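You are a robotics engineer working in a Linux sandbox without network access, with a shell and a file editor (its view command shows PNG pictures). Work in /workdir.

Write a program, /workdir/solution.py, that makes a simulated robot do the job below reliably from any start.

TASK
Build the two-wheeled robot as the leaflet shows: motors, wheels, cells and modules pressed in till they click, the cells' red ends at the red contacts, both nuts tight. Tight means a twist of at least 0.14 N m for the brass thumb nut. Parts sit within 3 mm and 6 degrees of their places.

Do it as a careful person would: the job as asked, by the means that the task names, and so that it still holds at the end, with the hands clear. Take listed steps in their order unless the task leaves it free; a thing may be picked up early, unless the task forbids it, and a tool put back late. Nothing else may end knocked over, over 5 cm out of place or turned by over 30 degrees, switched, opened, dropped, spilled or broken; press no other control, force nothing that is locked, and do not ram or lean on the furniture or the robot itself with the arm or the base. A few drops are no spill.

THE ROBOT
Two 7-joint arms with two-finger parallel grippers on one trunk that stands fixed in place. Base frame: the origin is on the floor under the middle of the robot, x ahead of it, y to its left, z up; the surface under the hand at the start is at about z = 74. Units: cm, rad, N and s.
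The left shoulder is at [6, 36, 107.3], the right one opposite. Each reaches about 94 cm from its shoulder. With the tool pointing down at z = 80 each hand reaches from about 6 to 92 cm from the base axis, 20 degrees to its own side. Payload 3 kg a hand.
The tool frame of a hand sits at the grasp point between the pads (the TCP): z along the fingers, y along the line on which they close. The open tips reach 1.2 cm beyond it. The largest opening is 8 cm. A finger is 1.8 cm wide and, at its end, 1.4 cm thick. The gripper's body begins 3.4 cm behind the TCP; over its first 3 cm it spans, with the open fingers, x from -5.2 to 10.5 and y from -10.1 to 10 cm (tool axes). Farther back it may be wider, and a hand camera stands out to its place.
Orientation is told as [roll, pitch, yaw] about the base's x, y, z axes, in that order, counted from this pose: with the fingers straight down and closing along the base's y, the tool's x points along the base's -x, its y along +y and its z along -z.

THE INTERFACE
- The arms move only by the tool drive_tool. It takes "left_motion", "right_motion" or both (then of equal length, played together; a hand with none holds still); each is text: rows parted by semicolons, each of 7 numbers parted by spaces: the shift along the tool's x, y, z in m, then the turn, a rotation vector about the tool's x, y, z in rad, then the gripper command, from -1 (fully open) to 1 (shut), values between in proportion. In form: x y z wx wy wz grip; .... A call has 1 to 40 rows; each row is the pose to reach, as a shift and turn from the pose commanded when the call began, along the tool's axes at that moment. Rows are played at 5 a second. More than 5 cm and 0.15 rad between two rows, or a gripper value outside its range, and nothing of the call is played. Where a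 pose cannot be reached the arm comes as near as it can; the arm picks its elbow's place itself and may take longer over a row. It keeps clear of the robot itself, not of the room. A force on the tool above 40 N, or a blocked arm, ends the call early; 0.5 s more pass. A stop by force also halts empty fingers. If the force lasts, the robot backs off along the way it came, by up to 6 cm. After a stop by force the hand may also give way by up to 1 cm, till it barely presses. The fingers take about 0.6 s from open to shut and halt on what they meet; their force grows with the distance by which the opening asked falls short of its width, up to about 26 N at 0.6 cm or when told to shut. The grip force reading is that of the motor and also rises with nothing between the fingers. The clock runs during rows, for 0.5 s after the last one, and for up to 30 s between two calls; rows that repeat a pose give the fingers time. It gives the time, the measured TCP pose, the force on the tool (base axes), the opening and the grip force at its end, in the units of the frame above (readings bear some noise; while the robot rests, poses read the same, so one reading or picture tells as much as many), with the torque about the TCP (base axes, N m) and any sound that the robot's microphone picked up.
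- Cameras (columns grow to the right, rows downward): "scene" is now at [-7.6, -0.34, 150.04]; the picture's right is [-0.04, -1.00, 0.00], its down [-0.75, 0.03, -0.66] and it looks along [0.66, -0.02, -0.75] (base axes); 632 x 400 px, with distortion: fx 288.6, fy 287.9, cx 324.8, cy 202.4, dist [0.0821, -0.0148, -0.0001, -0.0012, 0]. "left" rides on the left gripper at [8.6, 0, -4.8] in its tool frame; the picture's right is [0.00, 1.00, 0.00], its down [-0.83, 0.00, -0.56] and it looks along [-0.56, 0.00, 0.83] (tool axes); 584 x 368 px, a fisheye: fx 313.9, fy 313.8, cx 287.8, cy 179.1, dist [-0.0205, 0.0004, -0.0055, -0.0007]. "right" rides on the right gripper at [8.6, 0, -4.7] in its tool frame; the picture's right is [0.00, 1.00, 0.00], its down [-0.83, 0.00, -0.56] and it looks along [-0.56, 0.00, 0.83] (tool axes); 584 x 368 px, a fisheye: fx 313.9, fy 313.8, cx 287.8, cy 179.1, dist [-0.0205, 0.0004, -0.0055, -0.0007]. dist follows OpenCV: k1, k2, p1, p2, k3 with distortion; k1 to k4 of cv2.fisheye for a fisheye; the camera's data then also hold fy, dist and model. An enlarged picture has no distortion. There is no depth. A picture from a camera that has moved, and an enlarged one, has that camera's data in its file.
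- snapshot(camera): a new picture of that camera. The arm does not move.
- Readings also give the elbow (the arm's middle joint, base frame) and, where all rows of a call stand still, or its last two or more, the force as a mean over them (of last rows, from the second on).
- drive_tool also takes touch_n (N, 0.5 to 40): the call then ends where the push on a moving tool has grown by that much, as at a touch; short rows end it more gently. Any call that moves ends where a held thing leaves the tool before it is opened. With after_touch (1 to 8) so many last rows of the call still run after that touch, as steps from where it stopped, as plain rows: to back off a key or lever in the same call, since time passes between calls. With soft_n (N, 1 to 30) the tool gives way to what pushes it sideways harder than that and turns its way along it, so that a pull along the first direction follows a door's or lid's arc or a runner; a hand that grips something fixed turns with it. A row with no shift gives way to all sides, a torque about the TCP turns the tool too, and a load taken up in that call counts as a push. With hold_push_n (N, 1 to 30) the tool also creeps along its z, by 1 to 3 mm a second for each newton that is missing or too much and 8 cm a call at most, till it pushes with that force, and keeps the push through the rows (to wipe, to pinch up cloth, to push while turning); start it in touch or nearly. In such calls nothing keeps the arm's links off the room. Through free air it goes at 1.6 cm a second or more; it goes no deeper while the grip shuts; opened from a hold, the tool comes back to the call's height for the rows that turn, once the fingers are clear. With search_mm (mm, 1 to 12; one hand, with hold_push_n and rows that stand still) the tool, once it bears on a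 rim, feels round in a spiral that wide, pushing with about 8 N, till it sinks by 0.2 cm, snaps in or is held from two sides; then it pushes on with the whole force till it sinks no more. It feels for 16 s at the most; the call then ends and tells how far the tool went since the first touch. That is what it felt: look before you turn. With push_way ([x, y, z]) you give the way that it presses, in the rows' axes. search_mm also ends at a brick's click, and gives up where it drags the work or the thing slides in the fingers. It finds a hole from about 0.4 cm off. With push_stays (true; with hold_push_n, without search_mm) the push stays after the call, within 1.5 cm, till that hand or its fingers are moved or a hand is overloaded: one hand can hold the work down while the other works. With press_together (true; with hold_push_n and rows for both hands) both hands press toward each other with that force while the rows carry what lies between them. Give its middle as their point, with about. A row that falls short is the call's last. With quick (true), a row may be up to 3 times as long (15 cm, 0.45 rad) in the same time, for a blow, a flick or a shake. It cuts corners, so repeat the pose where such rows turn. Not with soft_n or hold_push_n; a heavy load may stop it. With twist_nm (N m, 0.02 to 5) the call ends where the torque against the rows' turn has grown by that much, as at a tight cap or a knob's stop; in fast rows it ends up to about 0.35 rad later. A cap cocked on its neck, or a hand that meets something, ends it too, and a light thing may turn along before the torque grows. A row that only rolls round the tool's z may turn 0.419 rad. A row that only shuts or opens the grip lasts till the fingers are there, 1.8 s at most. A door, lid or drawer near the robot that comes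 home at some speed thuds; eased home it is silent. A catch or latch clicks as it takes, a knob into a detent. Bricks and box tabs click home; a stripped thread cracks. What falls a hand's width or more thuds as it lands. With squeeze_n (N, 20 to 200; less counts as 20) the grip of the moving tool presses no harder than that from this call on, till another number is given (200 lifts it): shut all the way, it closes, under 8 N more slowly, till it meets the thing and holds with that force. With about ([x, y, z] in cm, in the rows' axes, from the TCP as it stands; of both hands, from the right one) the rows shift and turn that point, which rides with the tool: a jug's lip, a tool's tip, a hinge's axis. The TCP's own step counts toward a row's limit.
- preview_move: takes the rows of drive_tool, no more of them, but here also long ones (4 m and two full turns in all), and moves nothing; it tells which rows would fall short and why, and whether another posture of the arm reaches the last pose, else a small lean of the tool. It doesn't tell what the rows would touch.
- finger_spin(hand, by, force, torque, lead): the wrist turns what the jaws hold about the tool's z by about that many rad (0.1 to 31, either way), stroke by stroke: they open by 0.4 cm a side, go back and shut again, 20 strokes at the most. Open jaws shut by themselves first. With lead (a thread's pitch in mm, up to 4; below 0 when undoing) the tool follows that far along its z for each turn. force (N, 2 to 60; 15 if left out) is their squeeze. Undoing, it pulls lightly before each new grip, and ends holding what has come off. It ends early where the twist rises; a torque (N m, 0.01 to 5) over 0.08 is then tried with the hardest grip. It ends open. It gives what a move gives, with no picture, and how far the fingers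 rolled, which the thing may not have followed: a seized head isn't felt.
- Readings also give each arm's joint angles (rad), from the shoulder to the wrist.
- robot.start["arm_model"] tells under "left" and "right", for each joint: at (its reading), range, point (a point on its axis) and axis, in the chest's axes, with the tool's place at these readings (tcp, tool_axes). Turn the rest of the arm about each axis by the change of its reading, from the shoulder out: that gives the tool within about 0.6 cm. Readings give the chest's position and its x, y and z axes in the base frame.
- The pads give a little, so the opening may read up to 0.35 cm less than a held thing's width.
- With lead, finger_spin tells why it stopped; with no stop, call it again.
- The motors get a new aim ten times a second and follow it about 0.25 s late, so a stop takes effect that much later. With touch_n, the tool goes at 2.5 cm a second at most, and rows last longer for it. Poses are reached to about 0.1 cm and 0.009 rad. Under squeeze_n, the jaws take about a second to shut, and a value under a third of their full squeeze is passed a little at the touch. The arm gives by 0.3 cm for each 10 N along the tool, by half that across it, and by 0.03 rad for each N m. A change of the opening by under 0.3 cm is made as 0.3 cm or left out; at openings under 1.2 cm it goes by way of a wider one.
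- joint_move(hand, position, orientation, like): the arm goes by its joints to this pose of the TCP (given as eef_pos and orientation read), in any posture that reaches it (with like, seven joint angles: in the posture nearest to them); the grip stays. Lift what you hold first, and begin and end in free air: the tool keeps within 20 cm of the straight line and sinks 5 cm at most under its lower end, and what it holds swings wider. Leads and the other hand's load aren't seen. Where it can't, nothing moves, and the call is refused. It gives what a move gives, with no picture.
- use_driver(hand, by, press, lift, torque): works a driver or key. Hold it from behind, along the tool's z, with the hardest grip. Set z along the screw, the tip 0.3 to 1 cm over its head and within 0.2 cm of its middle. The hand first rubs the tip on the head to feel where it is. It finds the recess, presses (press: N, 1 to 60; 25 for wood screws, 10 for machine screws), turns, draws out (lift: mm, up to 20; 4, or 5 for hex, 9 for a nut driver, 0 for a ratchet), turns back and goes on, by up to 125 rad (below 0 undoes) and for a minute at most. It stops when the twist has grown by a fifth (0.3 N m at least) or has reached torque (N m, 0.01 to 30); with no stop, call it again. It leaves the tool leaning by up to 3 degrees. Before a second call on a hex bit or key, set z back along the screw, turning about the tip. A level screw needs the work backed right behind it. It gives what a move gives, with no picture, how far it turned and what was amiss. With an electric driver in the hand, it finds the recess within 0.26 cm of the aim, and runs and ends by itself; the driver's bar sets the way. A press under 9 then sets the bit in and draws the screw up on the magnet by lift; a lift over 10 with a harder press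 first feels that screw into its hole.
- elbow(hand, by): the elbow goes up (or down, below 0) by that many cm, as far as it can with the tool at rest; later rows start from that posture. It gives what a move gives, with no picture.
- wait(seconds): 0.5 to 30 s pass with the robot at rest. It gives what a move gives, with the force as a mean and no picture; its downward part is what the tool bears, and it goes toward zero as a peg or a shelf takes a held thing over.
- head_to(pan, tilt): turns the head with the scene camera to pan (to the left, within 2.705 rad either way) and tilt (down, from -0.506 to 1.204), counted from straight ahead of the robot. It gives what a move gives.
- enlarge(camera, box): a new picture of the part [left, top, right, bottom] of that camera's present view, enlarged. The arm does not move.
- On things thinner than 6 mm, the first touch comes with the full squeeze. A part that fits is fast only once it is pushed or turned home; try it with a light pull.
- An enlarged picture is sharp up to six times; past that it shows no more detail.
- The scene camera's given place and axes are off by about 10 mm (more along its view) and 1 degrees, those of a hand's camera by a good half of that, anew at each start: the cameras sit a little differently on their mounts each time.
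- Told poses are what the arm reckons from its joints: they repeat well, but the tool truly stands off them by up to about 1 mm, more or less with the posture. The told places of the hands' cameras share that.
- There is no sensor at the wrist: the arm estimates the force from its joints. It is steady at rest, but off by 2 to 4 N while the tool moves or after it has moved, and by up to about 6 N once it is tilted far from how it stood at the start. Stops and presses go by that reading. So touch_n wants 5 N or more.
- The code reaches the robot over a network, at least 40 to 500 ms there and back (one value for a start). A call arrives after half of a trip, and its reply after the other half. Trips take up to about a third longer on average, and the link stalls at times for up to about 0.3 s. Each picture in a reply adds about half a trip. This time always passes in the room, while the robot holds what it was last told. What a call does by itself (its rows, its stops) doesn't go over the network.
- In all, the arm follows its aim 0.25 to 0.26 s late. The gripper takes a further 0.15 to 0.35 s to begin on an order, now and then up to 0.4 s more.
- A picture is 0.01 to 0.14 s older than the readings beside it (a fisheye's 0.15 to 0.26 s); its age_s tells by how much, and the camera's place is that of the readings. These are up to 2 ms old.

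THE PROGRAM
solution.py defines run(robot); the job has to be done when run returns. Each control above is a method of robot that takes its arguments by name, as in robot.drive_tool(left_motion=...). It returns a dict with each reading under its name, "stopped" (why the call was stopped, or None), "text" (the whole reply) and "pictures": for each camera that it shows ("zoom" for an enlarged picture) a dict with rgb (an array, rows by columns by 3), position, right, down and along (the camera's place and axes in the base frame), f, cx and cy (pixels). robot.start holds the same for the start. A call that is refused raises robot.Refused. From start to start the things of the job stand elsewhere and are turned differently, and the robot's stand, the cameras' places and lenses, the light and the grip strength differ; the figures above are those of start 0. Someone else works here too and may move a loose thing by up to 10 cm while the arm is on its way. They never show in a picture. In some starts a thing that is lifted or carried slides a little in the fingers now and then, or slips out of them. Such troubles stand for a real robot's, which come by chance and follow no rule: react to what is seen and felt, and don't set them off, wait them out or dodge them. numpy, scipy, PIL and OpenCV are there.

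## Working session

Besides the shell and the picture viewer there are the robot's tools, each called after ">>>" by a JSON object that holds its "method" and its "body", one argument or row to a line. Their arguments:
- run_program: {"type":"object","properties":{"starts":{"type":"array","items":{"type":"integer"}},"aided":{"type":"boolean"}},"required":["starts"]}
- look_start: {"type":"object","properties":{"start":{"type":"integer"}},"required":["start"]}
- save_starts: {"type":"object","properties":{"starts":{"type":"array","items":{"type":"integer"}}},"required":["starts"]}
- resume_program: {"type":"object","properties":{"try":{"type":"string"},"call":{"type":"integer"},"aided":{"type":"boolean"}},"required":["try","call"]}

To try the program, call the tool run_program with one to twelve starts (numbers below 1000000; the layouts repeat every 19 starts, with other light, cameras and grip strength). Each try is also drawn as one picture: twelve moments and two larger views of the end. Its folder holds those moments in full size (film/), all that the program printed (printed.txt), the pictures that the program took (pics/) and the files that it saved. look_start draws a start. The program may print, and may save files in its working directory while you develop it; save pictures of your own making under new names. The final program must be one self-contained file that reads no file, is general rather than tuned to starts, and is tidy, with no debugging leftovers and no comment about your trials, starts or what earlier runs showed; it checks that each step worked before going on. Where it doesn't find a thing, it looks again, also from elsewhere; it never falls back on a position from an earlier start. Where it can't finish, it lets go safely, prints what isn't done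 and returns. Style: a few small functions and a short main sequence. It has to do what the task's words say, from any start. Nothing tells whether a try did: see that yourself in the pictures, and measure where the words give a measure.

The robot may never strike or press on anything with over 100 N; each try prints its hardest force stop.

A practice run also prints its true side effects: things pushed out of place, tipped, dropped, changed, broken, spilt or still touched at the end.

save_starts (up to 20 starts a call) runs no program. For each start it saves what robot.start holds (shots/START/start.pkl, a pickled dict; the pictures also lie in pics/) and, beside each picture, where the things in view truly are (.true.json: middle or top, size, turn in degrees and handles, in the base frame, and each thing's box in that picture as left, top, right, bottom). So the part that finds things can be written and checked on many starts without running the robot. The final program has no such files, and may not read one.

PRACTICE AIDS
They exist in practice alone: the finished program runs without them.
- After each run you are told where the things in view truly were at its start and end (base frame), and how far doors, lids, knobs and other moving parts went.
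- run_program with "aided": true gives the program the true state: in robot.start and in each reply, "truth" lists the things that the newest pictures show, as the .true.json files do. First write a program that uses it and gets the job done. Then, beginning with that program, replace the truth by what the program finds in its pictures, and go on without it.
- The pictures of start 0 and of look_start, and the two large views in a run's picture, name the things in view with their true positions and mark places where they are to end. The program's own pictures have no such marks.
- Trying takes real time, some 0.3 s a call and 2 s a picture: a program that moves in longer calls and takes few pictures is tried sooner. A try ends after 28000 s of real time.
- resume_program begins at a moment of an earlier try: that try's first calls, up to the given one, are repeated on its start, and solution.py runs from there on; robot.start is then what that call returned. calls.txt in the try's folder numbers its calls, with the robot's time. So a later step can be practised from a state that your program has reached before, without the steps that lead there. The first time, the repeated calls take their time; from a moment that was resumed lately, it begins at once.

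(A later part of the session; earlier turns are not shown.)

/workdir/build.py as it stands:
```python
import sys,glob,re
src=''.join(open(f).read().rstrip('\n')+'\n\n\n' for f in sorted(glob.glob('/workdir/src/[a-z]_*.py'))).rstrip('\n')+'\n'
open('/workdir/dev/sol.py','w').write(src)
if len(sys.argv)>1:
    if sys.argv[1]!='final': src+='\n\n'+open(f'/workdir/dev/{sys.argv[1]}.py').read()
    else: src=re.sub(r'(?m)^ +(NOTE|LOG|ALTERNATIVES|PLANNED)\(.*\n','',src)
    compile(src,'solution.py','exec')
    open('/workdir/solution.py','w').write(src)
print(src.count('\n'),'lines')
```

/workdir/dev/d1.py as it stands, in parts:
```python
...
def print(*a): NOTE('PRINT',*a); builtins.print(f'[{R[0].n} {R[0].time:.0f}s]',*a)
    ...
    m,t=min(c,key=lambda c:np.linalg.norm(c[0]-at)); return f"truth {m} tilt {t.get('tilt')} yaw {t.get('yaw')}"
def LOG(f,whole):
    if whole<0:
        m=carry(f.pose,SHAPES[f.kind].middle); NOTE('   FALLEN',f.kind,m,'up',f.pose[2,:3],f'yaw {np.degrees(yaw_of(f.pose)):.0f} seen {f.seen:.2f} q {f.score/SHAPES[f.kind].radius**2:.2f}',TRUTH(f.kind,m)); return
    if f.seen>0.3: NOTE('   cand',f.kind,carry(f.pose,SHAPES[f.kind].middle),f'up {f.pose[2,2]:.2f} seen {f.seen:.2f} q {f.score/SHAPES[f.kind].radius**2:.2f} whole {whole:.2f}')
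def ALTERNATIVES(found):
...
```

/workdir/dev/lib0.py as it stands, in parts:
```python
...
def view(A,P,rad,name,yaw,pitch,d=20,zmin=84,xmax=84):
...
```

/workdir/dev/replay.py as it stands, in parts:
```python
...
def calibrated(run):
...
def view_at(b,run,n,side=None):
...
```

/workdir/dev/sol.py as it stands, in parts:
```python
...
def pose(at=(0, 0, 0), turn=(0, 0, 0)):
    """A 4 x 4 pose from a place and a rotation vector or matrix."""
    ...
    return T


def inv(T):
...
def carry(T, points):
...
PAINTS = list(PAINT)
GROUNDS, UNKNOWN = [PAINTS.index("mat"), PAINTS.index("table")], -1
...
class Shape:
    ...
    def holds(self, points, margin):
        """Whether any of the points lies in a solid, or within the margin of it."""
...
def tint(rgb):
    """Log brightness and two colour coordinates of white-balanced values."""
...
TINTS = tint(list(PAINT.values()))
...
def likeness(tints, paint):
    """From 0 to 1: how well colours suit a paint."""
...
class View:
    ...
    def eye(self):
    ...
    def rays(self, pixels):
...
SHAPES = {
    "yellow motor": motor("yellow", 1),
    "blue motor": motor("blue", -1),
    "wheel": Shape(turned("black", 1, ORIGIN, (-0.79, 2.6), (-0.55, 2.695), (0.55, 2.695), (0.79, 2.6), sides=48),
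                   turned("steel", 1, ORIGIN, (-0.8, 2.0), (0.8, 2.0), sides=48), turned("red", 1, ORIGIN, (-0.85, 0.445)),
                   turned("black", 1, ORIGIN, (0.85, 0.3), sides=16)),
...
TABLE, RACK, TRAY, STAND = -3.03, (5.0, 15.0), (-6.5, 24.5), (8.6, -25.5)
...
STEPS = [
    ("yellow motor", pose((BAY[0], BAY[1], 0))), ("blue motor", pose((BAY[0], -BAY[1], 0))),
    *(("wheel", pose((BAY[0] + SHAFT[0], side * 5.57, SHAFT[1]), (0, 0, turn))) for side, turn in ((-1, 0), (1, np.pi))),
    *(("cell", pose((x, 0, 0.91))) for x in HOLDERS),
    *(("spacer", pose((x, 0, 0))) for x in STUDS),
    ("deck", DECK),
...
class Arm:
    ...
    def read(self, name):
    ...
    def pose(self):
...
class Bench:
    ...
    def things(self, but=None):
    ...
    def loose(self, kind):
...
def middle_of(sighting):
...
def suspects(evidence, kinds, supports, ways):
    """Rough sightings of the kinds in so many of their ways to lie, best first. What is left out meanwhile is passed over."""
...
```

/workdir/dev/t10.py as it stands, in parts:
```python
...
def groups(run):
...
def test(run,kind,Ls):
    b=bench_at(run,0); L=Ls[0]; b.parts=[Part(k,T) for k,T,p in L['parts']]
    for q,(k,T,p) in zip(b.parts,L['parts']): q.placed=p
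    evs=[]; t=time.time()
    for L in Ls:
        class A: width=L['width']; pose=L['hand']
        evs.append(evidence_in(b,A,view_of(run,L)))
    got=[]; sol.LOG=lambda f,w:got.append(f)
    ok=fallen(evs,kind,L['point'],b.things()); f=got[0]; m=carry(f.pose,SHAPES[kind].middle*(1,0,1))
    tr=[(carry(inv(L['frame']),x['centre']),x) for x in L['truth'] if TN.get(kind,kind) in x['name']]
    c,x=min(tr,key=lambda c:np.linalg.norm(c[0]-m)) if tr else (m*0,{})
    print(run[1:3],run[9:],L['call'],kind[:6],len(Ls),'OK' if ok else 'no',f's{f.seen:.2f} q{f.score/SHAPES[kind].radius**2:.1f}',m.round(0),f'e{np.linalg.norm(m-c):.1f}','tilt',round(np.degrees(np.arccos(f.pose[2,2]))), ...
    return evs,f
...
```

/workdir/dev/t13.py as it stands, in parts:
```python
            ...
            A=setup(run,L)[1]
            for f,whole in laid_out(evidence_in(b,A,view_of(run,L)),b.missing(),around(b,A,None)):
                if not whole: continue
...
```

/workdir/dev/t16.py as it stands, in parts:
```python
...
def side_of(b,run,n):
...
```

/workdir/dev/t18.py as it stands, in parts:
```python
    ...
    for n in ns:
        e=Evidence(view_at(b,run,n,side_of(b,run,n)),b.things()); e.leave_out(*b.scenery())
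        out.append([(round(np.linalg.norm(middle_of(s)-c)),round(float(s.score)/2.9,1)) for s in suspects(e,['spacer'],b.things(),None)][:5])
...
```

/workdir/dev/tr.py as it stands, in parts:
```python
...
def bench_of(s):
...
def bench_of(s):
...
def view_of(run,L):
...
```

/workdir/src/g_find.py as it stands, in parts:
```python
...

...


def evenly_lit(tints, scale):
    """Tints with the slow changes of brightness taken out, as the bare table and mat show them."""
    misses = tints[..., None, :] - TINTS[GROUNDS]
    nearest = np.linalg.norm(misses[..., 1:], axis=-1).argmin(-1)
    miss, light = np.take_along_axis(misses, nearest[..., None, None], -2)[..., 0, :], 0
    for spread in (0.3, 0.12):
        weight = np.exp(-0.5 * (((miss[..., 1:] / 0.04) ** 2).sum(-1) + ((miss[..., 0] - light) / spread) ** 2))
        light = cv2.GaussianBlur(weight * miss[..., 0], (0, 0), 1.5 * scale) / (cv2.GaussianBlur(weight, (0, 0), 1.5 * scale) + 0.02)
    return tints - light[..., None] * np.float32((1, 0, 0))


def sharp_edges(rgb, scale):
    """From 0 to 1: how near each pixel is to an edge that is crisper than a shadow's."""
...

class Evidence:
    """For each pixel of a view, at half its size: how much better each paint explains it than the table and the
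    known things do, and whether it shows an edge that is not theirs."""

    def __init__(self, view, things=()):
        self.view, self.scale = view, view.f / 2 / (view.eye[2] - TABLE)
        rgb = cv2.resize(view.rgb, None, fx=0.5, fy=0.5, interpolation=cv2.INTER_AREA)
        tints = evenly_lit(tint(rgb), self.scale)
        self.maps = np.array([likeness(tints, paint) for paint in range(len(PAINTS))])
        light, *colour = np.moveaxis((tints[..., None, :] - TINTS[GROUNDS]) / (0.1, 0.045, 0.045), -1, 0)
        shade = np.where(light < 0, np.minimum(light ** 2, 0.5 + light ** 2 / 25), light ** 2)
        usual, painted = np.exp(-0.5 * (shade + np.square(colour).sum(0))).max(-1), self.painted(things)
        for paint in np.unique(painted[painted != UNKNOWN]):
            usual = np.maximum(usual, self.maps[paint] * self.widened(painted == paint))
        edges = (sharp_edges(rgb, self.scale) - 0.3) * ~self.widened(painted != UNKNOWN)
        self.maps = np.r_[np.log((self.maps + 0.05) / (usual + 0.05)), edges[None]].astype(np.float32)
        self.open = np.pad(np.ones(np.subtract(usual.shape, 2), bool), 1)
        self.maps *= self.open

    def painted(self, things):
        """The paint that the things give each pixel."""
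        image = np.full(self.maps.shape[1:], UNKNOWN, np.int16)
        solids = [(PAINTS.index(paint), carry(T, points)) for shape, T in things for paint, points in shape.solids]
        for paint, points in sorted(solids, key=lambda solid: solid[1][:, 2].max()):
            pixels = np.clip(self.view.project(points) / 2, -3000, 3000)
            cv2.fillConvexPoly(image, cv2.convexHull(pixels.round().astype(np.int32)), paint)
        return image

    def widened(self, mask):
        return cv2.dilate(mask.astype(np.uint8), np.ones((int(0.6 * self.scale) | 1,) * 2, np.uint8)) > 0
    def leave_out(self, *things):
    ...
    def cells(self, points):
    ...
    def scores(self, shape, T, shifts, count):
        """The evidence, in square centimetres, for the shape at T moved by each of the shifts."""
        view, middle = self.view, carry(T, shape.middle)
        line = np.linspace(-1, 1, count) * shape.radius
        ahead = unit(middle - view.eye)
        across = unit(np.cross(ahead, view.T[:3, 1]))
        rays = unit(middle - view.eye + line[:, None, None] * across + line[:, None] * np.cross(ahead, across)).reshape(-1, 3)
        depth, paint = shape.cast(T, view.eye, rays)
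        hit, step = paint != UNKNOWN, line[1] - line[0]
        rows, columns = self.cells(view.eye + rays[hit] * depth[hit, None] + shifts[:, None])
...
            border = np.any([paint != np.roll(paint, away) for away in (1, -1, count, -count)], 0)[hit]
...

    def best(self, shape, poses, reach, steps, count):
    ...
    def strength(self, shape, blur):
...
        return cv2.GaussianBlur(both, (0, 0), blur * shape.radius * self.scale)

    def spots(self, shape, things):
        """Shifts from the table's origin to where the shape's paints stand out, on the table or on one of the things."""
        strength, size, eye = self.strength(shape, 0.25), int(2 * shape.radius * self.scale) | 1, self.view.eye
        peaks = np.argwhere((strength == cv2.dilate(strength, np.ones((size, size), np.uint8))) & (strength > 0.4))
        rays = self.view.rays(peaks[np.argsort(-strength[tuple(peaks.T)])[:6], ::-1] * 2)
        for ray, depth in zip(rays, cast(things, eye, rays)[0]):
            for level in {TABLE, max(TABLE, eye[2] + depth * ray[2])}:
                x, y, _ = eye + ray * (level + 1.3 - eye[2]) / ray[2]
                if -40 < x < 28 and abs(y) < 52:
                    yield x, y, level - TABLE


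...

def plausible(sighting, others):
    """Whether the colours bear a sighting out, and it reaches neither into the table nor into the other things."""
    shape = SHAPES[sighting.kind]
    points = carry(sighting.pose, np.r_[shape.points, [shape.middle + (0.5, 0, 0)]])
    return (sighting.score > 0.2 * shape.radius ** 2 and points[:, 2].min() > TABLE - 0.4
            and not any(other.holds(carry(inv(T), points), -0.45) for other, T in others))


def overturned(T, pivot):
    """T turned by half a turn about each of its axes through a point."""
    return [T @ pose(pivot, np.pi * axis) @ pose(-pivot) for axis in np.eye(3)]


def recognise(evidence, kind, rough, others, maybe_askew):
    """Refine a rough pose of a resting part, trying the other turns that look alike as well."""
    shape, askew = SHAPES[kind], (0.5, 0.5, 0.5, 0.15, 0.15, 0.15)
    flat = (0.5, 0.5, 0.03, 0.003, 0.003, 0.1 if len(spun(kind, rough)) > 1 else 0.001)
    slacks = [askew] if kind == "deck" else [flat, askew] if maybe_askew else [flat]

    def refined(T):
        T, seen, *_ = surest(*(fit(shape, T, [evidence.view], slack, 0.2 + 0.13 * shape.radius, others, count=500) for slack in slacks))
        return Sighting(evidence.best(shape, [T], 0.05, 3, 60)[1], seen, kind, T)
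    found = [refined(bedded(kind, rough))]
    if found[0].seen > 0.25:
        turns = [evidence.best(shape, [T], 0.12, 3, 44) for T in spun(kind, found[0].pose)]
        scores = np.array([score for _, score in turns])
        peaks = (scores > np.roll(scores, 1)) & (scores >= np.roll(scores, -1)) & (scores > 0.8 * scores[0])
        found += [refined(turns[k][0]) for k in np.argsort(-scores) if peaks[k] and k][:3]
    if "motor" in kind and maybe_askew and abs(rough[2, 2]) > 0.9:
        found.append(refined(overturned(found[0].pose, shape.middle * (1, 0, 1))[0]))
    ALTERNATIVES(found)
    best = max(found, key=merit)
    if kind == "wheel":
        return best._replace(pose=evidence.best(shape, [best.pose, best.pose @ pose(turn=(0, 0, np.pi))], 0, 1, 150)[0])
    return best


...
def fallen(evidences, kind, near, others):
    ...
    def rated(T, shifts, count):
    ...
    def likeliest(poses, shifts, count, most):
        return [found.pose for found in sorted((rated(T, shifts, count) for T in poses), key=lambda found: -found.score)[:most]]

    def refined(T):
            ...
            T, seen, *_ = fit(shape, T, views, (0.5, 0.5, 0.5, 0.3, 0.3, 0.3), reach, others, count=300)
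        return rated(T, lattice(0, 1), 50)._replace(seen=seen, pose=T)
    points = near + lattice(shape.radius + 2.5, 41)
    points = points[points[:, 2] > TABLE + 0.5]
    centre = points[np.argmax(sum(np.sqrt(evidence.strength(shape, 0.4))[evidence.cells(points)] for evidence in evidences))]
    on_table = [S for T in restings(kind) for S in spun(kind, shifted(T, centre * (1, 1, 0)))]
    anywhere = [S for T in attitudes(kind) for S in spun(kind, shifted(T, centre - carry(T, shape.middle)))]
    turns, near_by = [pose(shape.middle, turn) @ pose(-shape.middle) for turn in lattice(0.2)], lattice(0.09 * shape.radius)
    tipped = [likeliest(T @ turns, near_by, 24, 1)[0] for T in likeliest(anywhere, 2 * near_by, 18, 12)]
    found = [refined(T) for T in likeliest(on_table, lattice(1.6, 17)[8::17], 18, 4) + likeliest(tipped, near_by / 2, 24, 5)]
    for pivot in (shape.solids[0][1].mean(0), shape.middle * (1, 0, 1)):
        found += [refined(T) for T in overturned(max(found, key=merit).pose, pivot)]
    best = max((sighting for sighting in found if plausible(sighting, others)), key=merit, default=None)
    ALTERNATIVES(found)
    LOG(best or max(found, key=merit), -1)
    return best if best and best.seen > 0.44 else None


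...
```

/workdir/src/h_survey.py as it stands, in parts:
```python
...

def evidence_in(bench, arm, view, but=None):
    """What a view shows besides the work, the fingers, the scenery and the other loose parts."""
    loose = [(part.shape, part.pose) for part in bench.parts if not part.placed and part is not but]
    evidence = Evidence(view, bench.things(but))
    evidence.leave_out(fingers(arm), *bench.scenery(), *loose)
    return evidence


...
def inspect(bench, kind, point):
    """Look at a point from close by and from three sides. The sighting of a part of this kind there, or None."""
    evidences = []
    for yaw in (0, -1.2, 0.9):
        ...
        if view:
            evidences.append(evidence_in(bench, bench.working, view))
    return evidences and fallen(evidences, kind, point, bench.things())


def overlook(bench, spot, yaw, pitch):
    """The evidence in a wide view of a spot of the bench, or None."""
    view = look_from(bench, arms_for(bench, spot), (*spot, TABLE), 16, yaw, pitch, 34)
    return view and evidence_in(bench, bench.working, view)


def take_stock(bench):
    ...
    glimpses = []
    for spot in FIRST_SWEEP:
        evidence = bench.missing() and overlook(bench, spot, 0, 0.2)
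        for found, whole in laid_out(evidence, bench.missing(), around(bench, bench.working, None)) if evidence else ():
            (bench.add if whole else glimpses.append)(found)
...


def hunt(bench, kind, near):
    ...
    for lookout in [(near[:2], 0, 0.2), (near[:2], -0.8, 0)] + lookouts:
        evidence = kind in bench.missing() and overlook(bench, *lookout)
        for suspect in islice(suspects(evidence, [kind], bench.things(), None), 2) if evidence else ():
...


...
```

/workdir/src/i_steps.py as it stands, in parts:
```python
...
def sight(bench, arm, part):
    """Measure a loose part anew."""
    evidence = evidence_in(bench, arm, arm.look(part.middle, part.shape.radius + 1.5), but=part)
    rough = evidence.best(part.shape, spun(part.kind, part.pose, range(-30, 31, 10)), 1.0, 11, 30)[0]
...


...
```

```bash
cd /workdir && python - <<'E'
def sub(path,old,new):
    s=open(path).read(); assert s.count(old)==1,(path,old,s.count(old)); open(path,'w').write(s.replace(old,new))
G='src/g_find.py'
sub(G,'''        border = np.any([paint != np.roll(paint, away) for away in (1, -1, count, -count)], 0)[hit]
        rows, columns = self.cells(view.eye + rays[hit] * depth[hit, None] + shifts[:, None])
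        return self.maps[paint[hit], rows, columns].sum(-1) * step ** 2 + self.maps[-1, rows, columns] @ border * 3 * step / shape.radius
''','''        rows, columns = self.cells(view.eye + rays[hit] * depth[hit, None] + shifts[:, None])
        scores = self.maps[paint[hit], rows, columns].sum(-1) * step ** 2
        if shape in TABLE_COLOURED:
            border = np.any([paint != np.roll(paint, away) for away in (1, -1, count, -count)], 0)[hit]
            scores += self.maps[-1, rows, columns] @ border * 1.7 * step
        return scores
''')
sub(G,'''        """How much edges and the shape's paints stand out, blurred by this share of its size."""
        both = self.maps[np.unique(shape.paint)].max(0).clip(0) + self.maps[-1].clip(0) * 2 / shape.radius
''','''        """How much the shape's paints stand out, or its edges, blurred by this share of its size."""
        both = self.maps[np.unique(shape.paint)].max(0).clip(0) + self.maps[-1].clip(0) * (shape in TABLE_COLOURED)
''')
sub(G,'''def evenly_lit(''','''TABLE_COLOURED = [SHAPES["spacer"]]


def evenly_lit(''')
E
python build.py; cd dev
R=$(cd ../runs; ls -d 027_*); ( (python t16.py; python t18.py) > /tmp/a.txt 2>&1 &  (python t13.py stock $R; python t10.py 026_start11) > /tmp/b.txt 2>&1; wait); cat /tmp/a.txt /tmp/b.txt | sed 's/np.float[0-9]*//g'
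```

```text
1776 lines
start62 363 lrl true: seen 0.51 q 1.25 [ 0.1  0.  -0.1] | fallen True seen 0.51 q 1.05 [ 0.1  0.  -0.1] [-0.   1.   0.2]
start62 543 lll true: seen 0.51 q 1.76 [ 0.   0.1 -0.1] | fallen True seen 0.53 q 1.73 [ 0.   0.1 -0.1] [0. 1. 0.]
start62 709 lll true: seen 0.57 q 1.77 [ 0.   0.1 -0. ] | fallen True seen 0.58 q 1.77 [ 0.   0.1 -0. ] [-0. -1. -0.]
Traceback (most recent call last):
  File "/workdir/dev/t16.py", line 15, in <module>
    b,views,c,T,sides=case(*C); sh=SHAPES['spacer']; evs=[Evidence(v,b.things()) for v in views]
                      ~~~~^^^^
  File "/workdir/dev/t16.py", line 9, in case
    b=calibrated(run); sides=[side_of(b,run,n) for n in ns]
  File "/workdir/dev/replay.py", line 17, in calibrated
    locate_leaflet(b); sol.look_from=keep
    ~~~~~~~~~~~~~~^^^
  File "/workdir/dev/sol.py", line 1373, in locate_leaflet
    raise Trouble("the leaflet was not found")
sol.Trouble: the leaflet was not found
028_start59 140 [(5, (0.34)), (5, (0.4))] 0.64
028_start61 136 [(5, (0.38)), (5, (0.41))] 0.61
028_start63 145 [(5, (0.33)), (5, (0.29))] 0.64
Traceback (most recent call last):
  File "/workdir/dev/t18.py", line 7, in <module>
    calibrated(run); print(run,round(N[0][3]),[(n[1],n[4]) for n in N if n[0]=='mount'],round(N[-1][3],2),flush=True)
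    ~~~~~~~~~~^^^^^
  File "/workdir/dev/replay.py", line 17, in calibrated
    locate_leaflet(b); sol.look_from=keep
    ~~~~~~~~~~~~~~^^^
  File "/workdir/dev/sol.py", line 1373, in locate_leaflet
    raise Trouble("the leaflet was not found")
sol.Trouble: the leaflet was not found
027_start38 15s spacer s0.76 q4.9 e0.2 | spacer s0.75 q5.0 e0.1 | missing {}
027_start39 12s spacer s0.70 q4.9 e0.1 | spacer s0.79 q4.3 e0.0 | missing {'blue motor': 1}
027_start48 14s spacer s0.80 q4.8 e0.1 | spacer s0.74 q4.8 e0.1 | missing {'buzzer': 1}
027_start49 12s spacer s0.78 q4.6 e0.3 | spacer s0.77 q4.7 e0.2 | missing {}
027_start50 11s spacer s0.74 q5.1 e0.1 | spacer s0.80 q4.7 e0.1 | missing {}
027_start51 12s spacer s0.68 q5.2 e0.3 | spacer s0.77 q4.9 e0.3 | missing {}
027_start52 15s spacer s0.76 q4.1 e0.2 | spacer s0.77 q4.4 e0.3 | missing {}
027_start53 14s spacer s0.77 q5.0 e0.2 | spacer s0.78 q5.2 e0.2 | missing {}
027_start54 11s spacer s0.79 q5.1 e0.2 | spacer s0.45 q4.0 e21.9 | missing {'driver': 1}
027_start55 9s spacer s0.83 q4.7 e0.1 | spacer s0.73 q4.4 e0.2 | missing {}
027_start56 10s spacer s0.78 q5.2 e0.1 | spacer s0.76 q4.7 e0.1 | missing {}
26 11 77 yellow 3 OK s0.55 q1.6 [-2.  1.  2.] e0.2 tilt 87 87 18s
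26 11 139 yellow 2 OK s0.56 q1.6 [-2.  1.  2.] e0.1 tilt 87 87 9s
26 11 167 yellow 3 no s0.25 q1.1 [-2.  1.  2.] e0.3 tilt 86 87 14s
```

```bash
cd /workdir && python - <<'E'
def sub(path,old,new):
    s=open(path).read(); assert s.count(old)==1,(path,old,s.count(old)); open(path,'w').write(s.replace(old,new))
G='src/g_find.py'; H='src/h_survey.py'
s=open(G).read(); a=s.index('class Evidence:'); b=s.index('    def painted(')
s=s[:a]+'''class Evidence:
    """For each pixel of a view, at half its size: how much better each paint explains it than the table and the known things do.

    A pale thing looks like the table or like a shadow on it, so for that the edges count too, and shadows less.
    """

    def __init__(self, view, things=(), pale=False):
        self.view, self.scale = view, view.f / 2 / (view.eye[2] - TABLE)
        rgb = cv2.resize(view.rgb, None, fx=0.5, fy=0.5, interpolation=cv2.INTER_AREA)
        tints = evenly_lit(tint(rgb), self.scale)
        self.maps = np.array([likeness(tints, paint) for paint in range(len(PAINTS))])
        light, *colour = np.moveaxis((tints[..., None, :] - TINTS[GROUNDS]) / (0.1, 0.045, 0.045), -1, 0)
        shade = np.where(light < 0, np.minimum(light ** 2, 0.5 + light ** 2 / 25 if pale else 3 + light ** 2 / 9), light ** 2)
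        usual, painted = np.exp(-0.5 * (shade + np.square(colour).sum(0))).max(-1), self.painted(things)
        for paint in np.unique(painted[painted != UNKNOWN]):
            usual = np.maximum(usual, self.maps[paint] * self.widened(painted == paint))
        self.maps = np.log((self.maps + 0.05) / (usual + 0.05)).astype(np.float32)
        self.edges = (sharp_edges(rgb, self.scale) - 0.3) * ~self.widened(painted != UNKNOWN) * pale
        self.open = np.pad(np.ones(np.subtract(usual.shape, 2), bool), 1)
        self.leave_out()

'''+s[b:]
open(G,'w').write(s)
sub(G,'''TABLE_COLOURED = [SHAPES["spacer"]]


''','')
sub(G,'''!= UNKNOWN)
        self.maps *= self.open
''','''!= UNKNOWN)
        self.maps *= self.open
        self.edges *= self.open
''')
sub(G,'''        if shape in TABLE_COLOURED:
            border = np.any([paint != np.roll(paint, away) for away in (1, -1, count, -count)], 0)[hit]
            scores += self.maps[-1, rows, columns] @ border * 1.7 * step
        return scores
''','''        border = np.any([paint != np.roll(paint, away) for away in (1, -1, count, -count)], 0)[hit]
        return scores + 1.7 * self.edges[rows[:, border], columns[:, border]].sum(-1) * step
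''')
sub(G,'''        """How much the shape's paints stand out, or its edges, blurred by this share of its size."""
        both = self.maps[np.unique(shape.paint)].max(0).clip(0) + self.maps[-1].clip(0) * (shape in TABLE_COLOURED)
''','''        """How much the shape's paints and edges stand out, blurred by this share of its size."""
        both = self.maps[np.unique(shape.paint)].max(0).clip(0) + self.edges.clip(0)
''')
sub(G,'likeliest(tipped, near_by / 2, 24, 5)','likeliest(tipped, near_by / 2, 24, 7)')
sub(H,'''def evidence_in(bench, arm, view, but=None):
    """What a view shows besides the work, the fingers, the scenery and the other loose parts."""''','''def evidence_in(bench, arm, view, kind, but=None):
    """What a view shows of a kind, or of any, besides the work, the fingers, the scenery and the other loose parts."""''')
sub(H,'Evidence(view, bench.things(but))','Evidence(view, bench.things(but), pale=kind == "spacer")')
sub(H,'evidences.append(evidence_in(bench, bench.working, view))','evidences.append(evidence_in(bench, bench.working, view, kind))')
sub(H,'def overlook(bench, spot, yaw, pitch):','def overlook(bench, kind, spot, yaw, pitch):')
sub(H,'return view and evidence_in(bench, bench.working, view)','return view and evidence_in(bench, bench.working, view, kind)')
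sub(H,'overlook(bench, spot, 0, 0.2)','overlook(bench, None, spot, 0, 0.2)')
sub(H,'overlook(bench, *lookout)','overlook(bench, kind, *lookout)')
sub('src/i_steps.py','part.shape.radius + 1.5), but=part)','part.shape.radius + 1.5), part.kind, but=part)')
sub('dev/t13.py','evidence_in(b,A,view_of(run,L))','evidence_in(b,A,view_of(run,L),None)')
sub('dev/t10.py','evidence_in(b,A,view_of(run,L))','evidence_in(b,A,view_of(run,L),kind)')
sub('dev/t16.py','Evidence(v,b.things())','Evidence(v,b.things(),True)')
sub('dev/t18.py',"side_of(b,run,n)),b.things())","side_of(b,run,n)),b.things(),True)")
sub('dev/t18.py',"[::2]:",":")
E
python build.py; cd dev; grep -h "leaflet" ../runs/027_*/log.txt | awk '{printf "%.2f ", $NF}'; echo
R=$(cd ../runs; ls -d 027_*); ( (python t18.py; python t16.py) > /tmp/a.txt 2>&1 &  (python t13.py stock $R | sed 's/spacer s0.[6-9][0-9] q[0-9.]* e0.[0-3] | //g'; python t10.py 026_start11; python t13.py sight 027_start49 027_start52) > /tmp/b.txt 2>&1; wait); cat /tmp/a.txt /tmp/b.txt | sed 's/np.float[0-9]*//g'
```

```text
1774 lines
0.62 0.59 0.63 0.63 0.63 0.63 0.63 0.63 0.63 0.64 0.64 
028_start59 277 [(5, (0.34)), (5, (0.4))] 0.64
028_start60 261 [(5, (0.42)), (5, (0.41))] 0.61
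028_start61 268 [(5, (0.38)), (5, (0.41))] 0.61
028_start62 293 [(5, (0.38)), (5, (0.28))] 0.62
028_start63 257 [(5, (0.33)), (5, (0.29))] 0.64
028_start64 271 [(5, (0.45)), (5, (0.37))] 0.63
028_start65 229 [(5, (0.57)), (5, (0.33))] 0.63
028_start66 225 [(5, (0.42)), (5, (0.41))] 0.57
028_start76 264 [(5, (0.33)), (5, (0.28))] 0.62
028_start87 286 [(5, (0.32)), (5, (0.34))] 0.64
028_start62
  [(21, 3.9), (20, 3.8), (20, 3.8), (21, 3.5), (32, 3.3)]
  [(31, 4.7), (31, 4.0), (31, 4.0), (35, 3.8), (31, 2.6)]
  [(31, 4.6), (42, 4.3), (31, 4.0), (31, 4.0), (42, 3.9)]
  [(21, 3.9), (21, 3.9), (21, 3.9), (36, 2.6), (35, 2.1)]
  [(0, 1.0), (1, 0.4), (1, 0.4)]
  [(21, 3.9), (21, 3.9), (21, 3.9), (35, 2.6), (34, 2.3)]
  [(22, 3.7), (34, 3.5), (33, 3.0), (33, 3.0), (31, 3.0)]
028_start65
  [(0, 3.7), (17, 3.5), (21, 3.5), (2, 3.3), (2, 3.3)]
  [(20, 4.4), (19, 3.9), (27, 3.9), (19, 3.5), (19, 3.5)]
  [(0, 4.1), (21, 4.0), (2, 3.5), (2, 3.5), (21, 3.4)]
  [(25, 4.4), (0, 4.1), (24, 3.9), (24, 3.9), (36, 3.6)]
  [(1, 3.8), (23, 3.7), (23, 3.0), (23, 3.0), (2, 2.8)]
  [(18, 4.4), (22, 4.2), (18, 4.0), (18, 4.0), (35, 3.9)]
  [(1, 3.8), (23, 3.8), (23, 3.0), (23, 3.0), (2, 2.7)]
start62 363 lrl true: seen 0.51 q 1.25 [ 0.1  0.  -0.1] | fallen True seen 0.50 q 1.06 [ 0.1  0.  -0.1] [-0.   1.   0.2]
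start62 543 lll true: seen 0.51 q 1.76 [ 0.   0.1 -0.1] | fallen True seen 0.53 q 1.73 [ 0.   0.1 -0.1] [0. 1. 0.]
start62 709 lll true: seen 0.57 q 1.77 [ 0.   0.1 -0. ] | fallen True seen 0.58 q 1.77 [ 0.   0.1 -0. ] [-0. -1. -0.]
start65 311 rrr true: seen 0.47 q 1.78 [-0.3  0.1 -0.6] | fallen False seen 0.51 q 1.08 [-0.3  0.1 -0.6] [-1.  0. -0.]
start65 471 rrr true: seen 0.62 q 2.75 [ 0.   0.1 -0.1] | fallen True seen 0.62 q 2.76 [ 0.   0.1 -0.1] [-1.  0.  0.]
start65 650 rrr true: seen 0.60 q 2.68 [ 0.   0.1 -0.1] | fallen True seen 0.61 q 2.68 [ 0.   0.1 -0.1] [ 1. -0. -0.]
027_start38 20s missing {}
027_start39 17s missing {}
027_start48 19s missing {'buzzer': 1}
027_start49 16s missing {}
027_start50 16s missing {}
027_start51 16s missing {}
027_start52 15s missing {}
027_start53 20s missing {}
027_start54 15s missing {}
027_start55 16s missing {}
027_start56 13s missing {}
26 11 77 yellow 3 OK s0.55 q1.6 [-2.  1.  2.] e0.2 tilt 87 87 15s
26 11 139 yellow 2 OK s0.56 q1.7 [-2.  1.  2.] e0.1 tilt 87 87 10s
26 11 167 yellow 3 no s0.25 q1.2 [-2.  1.  2.] e0.3 tilt 86 87 17s
027_start49 11s 213:spacer s0.58 q1.6 e0.2 | 237:spacer s0.60 q1.5 e0.1
027_start52 25s 235:spacer s0.50 q0.9 e0.1 | 258:spacer s0.57 q1.2 e0.1 | 277:deck s0.55 q3.6 e0.1
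```

```bash
cd /workdir/dev && cat > t18.py <<'E'
from t16 import *
for run,ns,P in (('028_start62',(354,372,374,391,402,404,503,541,559,593),(29.2,12.6,74.7)),('028_start65',(309,318,328,330,340,342,444,448,469),(46.3,0,74.7))):
    b=calibrated(run); c=carry(inv(b.arms[0].frame),P); out=[]; b.parts=bench_of(int(run[9:])%19).parts
    for kind,goal in STEPS[:7]: q=b.loose(kind)[0]; q.pose=goal; q.placed=True
    b.parts.remove(b.loose('spacer')[0])
    for n in ns:
        side=side_of(b,run,n); v=view_at(b,run,n,side); arm=b.arms[side=='right']
        class A: width=8; pose=v.T@inv(arm.mount)@inv(arm.camera)
        e=evidence_in(b,A,v,'spacer'); o=[]
        for s in islice(suspects(e,['spacer'],b.things(),None),4):
            e.leave_out((SHAPES['spacer'],s.pose)); d=np.linalg.norm(middle_of(s)-c); o.append(('HIT' if d<2.5 else tuple(middle_of(s)[:2].round().astype(int).tolist()),round(float(s.score)/2.9,1)))
        print(n,o)
E
python t18.py; cat > t19.py <<'E'
from t10 import *
sol.ALTERNATIVES=lambda F:print([(round(float(f.seen),2),round(float(f.score)/15,1),f.pose[:3,0].round(1).tolist(),f.pose[2,:3].round(1).tolist()) for f in F[4:]])
for kind,Ls in groups('026_start11'):
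    if Ls[-1]['call']==167: test('026_start11',kind,Ls)
E
python t19.py
```

```text
354 [('HIT', 2.9), ((-39, 20), 1.8)]
372 [('HIT', 2.5)]
374 [((-40, -7), 3.3), ('HIT', 2.5), ((-40, 4), 2.0), ((-40, 7), 1.9)]
391 [('HIT', 2.8)]
402 [('HIT', 2.4), ((-40, 14), 1.5)]
404 [('HIT', 1.0)]
503 [('HIT', 2.7)]
541 [('HIT', 2.6)]
559 [('HIT', 3.7)]
593 [('HIT', 2.3), ((-40, 14), 1.6)]
309 [('HIT', 3.7), ((-6, 12), 2.7), ((-6, -21), 2.7), ((0, -22), 2.6)]
318 [((-22, -30), 3.4), ('HIT', 3.4), ((-17, -39), 3.3), ((9, -9), 2.9)]
328 [('HIT', 4.1), ((4, -22), 0.7)]
330 [('HIT', 4.1), ((-40, 9), 2.4), ((-40, -9), 1.8)]
340 [('HIT', 3.8), ((0, 27), 2.0), ((-6, -8), 1.9), ((-6, 30), 1.1)]
342 [('HIT', 2.9)]
444 [('HIT', 3.8), ((-1, 27), 2.2), ((-7, -8), 2.1), ((-6, 30), 1.0)]
448 [('HIT', 4.1), ((4, -22), 0.8)]
469 [('HIT', 3.5)]
[(0.23, 1.3, [0.2, -0.6, -0.7], [-0.7, -0.1, 0.7]), (0.23, 1.3, [0.2, -0.6, -0.7], [-0.7, -0.1, 0.7]), (0.22, 1.2, [0.2, -0.7, -0.7], [-0.7, 0.1, -0.7]), (0.29, 1.4, [0.3, -0.7, -0.7], [-0.7, -0.8, 0.0]), (0.22, 1.2, [0.2, -0.6, -0.8], [-0.8, 0.1, -0.6]), (0.22, 1.3, [0.3, -0.6, -0.7], [-0.7, -0.3, -0.6]), (0.23, 1.2, [0.3, -0.8, -0.4], [-0.4, -0.1, 0.9]), (0.24, 1.2, [0.3, -0.7, -0.7], [-0.7, 0.8, -0.0]), (0.16, 0.4, [-0.3, 0.7, 0.6], [0.6, -0.8, -0.0]), (0.25, 1.1, [-0.3, 0.9, 0.3], [0.3, 1.0, 0.1]), (0.24, 1.2, [0.3, -0.7, -0.7], [-0.7, 0.8, -0.0]), (0.1, -0.1, [-0.2, 0.6, 0.8], [0.8, -0.6, -0.1]), (0.1, -0.1, [-0.3, 0.5, 0.8], [0.8, 0.6, 0.2])]
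26 11 167 yellow 3 no s0.25 q1.2 [-2.  1.  2.] e0.3 tilt 86 87 17s
```

```bash
cd /workdir && python - <<'E'
def sub(path,old,new):
    s=open(path).read(); assert s.count(old)==1,(path,old,s.count(old)); open(path,'w').write(s.replace(old,new))
G='src/g_find.py'
sub(G,'if -40 < x < 28','if -38 < x < 28')
s=open(G).read(); a=s.index('def plausible('); b=s.index('def overturned(')
s=s[:a]+'''def sunk(sighting, others, depth):
    """Whether a sighting reaches this deep into the table or into the other things."""
    shape = SHAPES[sighting.kind]
    points = carry(sighting.pose, np.r_[shape.points, [shape.middle + (0.5, 0, 0)]])
    return points[:, 2].min() < TABLE - depth or any(other.holds(carry(inv(T), points), -depth) for other, T in others)


def plausible(sighting, others):
    return sighting.score > 0.2 * SHAPES[sighting.kind].radius ** 2 and not sunk(sighting, others, 0.45)


'''+s[b:]
open(G,'w').write(s)
sub(G,'''        return [found.pose for found in sorted((rated(T, shifts, count) for T in poses), key=lambda found: -found.score)[:most]]
''','''        ranked = sorted((rated(T, shifts, count) for T in poses), key=lambda found: -found.score)
        return list(islice((found.pose for found in ranked if not sunk(found, others, 0.85)), most))
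''')
sub(G,'''    tipped = [likeliest(T @ turns, near_by, 24, 1)[0] for T in likeliest(anywhere, 2 * near_by, 18, 12)]
''','''    tipped = [S for T in likeliest(anywhere, 2 * near_by, 18, 12) for S in likeliest(T @ turns, near_by, 24, 1)]
''')
sub(G,'''    for pivot in (shape.solids[0][1].mean(0), shape.middle * (1, 0, 1)):
        found += [refined(T) for T in overturned(max(found, key=merit).pose, pivot)]
''','''    for pivot in (shape.solids[0][1].mean(0), shape.middle * (1, 0, 1)) if found else ():
        found += [refined(T) for T in overturned(max(found, key=merit).pose, pivot)]
''')
sub(G,'''    ALTERNATIVES(found)
    LOG(best or max(found, key=merit), -1)
''','''    LOG(best or max(found, key=merit, default=None), -1)
''')
sub('dev/d1.py','''def LOG(f,whole):
''','''def LOG(f,whole):
    if f is None: return
''')
E
python build.py; cd dev; sed -i 's/f=got\[0\]; m=/f=got[0] or Sighting(0,0,kind,HERE); m=/' t10.py; (python t10.py 026_start11 026_start12 026_start1 026_start0 > /tmp/a.txt 2>&1 & python t10.py 027_start38 027_start39 027_start50 027_start56 027_start48 027_start51 > /tmp/b.txt 2>&1; wait); cat /tmp/a.txt /tmp/b.txt
```

```text
1777 lines
26 11 77 yellow 3 OK s0.54 q1.6 [-2.  1.  2.] e0.2 tilt 87 87 19s
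26 11 139 yellow 2 OK s0.56 q1.7 [-2.  1.  2.] e0.1 tilt 87 87 15s
26 11 167 yellow 3 OK s0.53 q1.5 [-2.  1.  2.] e0.1 tilt 87 87 17s
26 12 78 yellow 3 OK s0.61 q1.7 [-4.  1.  2.] e0.1 tilt 20 20 19s
26 1 255 blue m 3 OK s0.61 q1.7 [-2. -3.  1.] e0.1 tilt 179 180 19s
26 1 366 blue m 3 OK s0.58 q1.8 [-2. -3.  1.] e4.0 tilt 178 None 17s
26 1 489 blue m 3 OK s0.59 q1.9 [-2. -3.  1.] e4.0 tilt 179 None 16s
27 38 163 cell 3 OK s0.74 q2.6 [12. 31. -2.] e0.2 tilt 162 0 11s
27 39 263 spacer 3 OK s0.59 q3.0 [ 7.  8. -2.] e0.1 tilt 89 90 17s
27 50 64 yellow 3 OK s0.71 q2.4 [-16.  -2.  -2.] e0.1 tilt 1 0 18s
27 50 86 yellow 3 OK s0.73 q2.4 [-21.   8.  -2.] e0.1 tilt 1 0 16s
27 50 529 sensor 3 OK s0.75 q4.2 [-21.   6.  -2.] e0.1 tilt 90 90 15s
27 56 504 sensor 3 OK s0.75 q4.0 [-19. -10.  -2.] e0.1 tilt 90 90 16s
27 56 518 sensor 3 OK s0.73 q4.1 [-12.  -9.  -2.] e0.1 tilt 90 90 16s
27 48 56 buzzer 3 no s0.00 q-1.2 [-8. -2. -2.] e28.9 tilt 97 0 9s
27 48 62 buzzer 3 no s0.42 q-0.4 [-8. -2. -2.] e29.2 tilt 80 0 9s
27 48 90 buzzer 3 OK s0.75 q2.8 [ 20. -10.  -2.] e0.2 tilt 0 0 10s
27 48 124 blue m 3 OK s0.69 q2.0 [ -8. -14.  -2.] e0.1 tilt 1 0 15s
27 51 88 blue m 3 OK s0.63 q2.1 [ -3. -18.  -2.] e0.1 tilt 1 0 14s
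```

```bash
cd /workdir; ls; wc -l src/*.py; cat dev/cfg.py; cat build.py
```

```text
__pycache__
build.py
dev
final_v1.py
m.png
mont.py
pics
runs
shots
solution.py
src
src_v1
src_v2
src_v3
src_v4
start0
v
  316 src/a_vis.py
  151 src/b_kit.py
  185 src/c_arm.py
   49 src/d_bench.py
  261 src/e_plan.py
   67 src/f_move.py
  233 src/g_find.py
  183 src/h_survey.py
  316 src/i_steps.py
 1761 total
FROM=None; UNTIL=16; MAXCALLS=2500; CHAOS=0
import sys,glob,re
src=''.join(open(f).read().rstrip('\n')+'\n\n\n' for f in sorted(glob.glob('/workdir/src/[a-z]_*.py'))).rstrip('\n')+'\n'
open('/workdir/dev/sol.py','w').write(src)
if len(sys.argv)>1:
    if sys.argv[1]!='final': src+='\n\n'+open(f'/workdir/dev/{sys.argv[1]}.py').read()
    else: src=re.sub(r'(?m)^ +(NOTE|LOG|ALTERNATIVES|PLANNED)\(.*\n','',src)
    compile(src,'solution.py','exec')
    open('/workdir/solution.py','w').write(src)
print(src.count('\n'),'lines')
```

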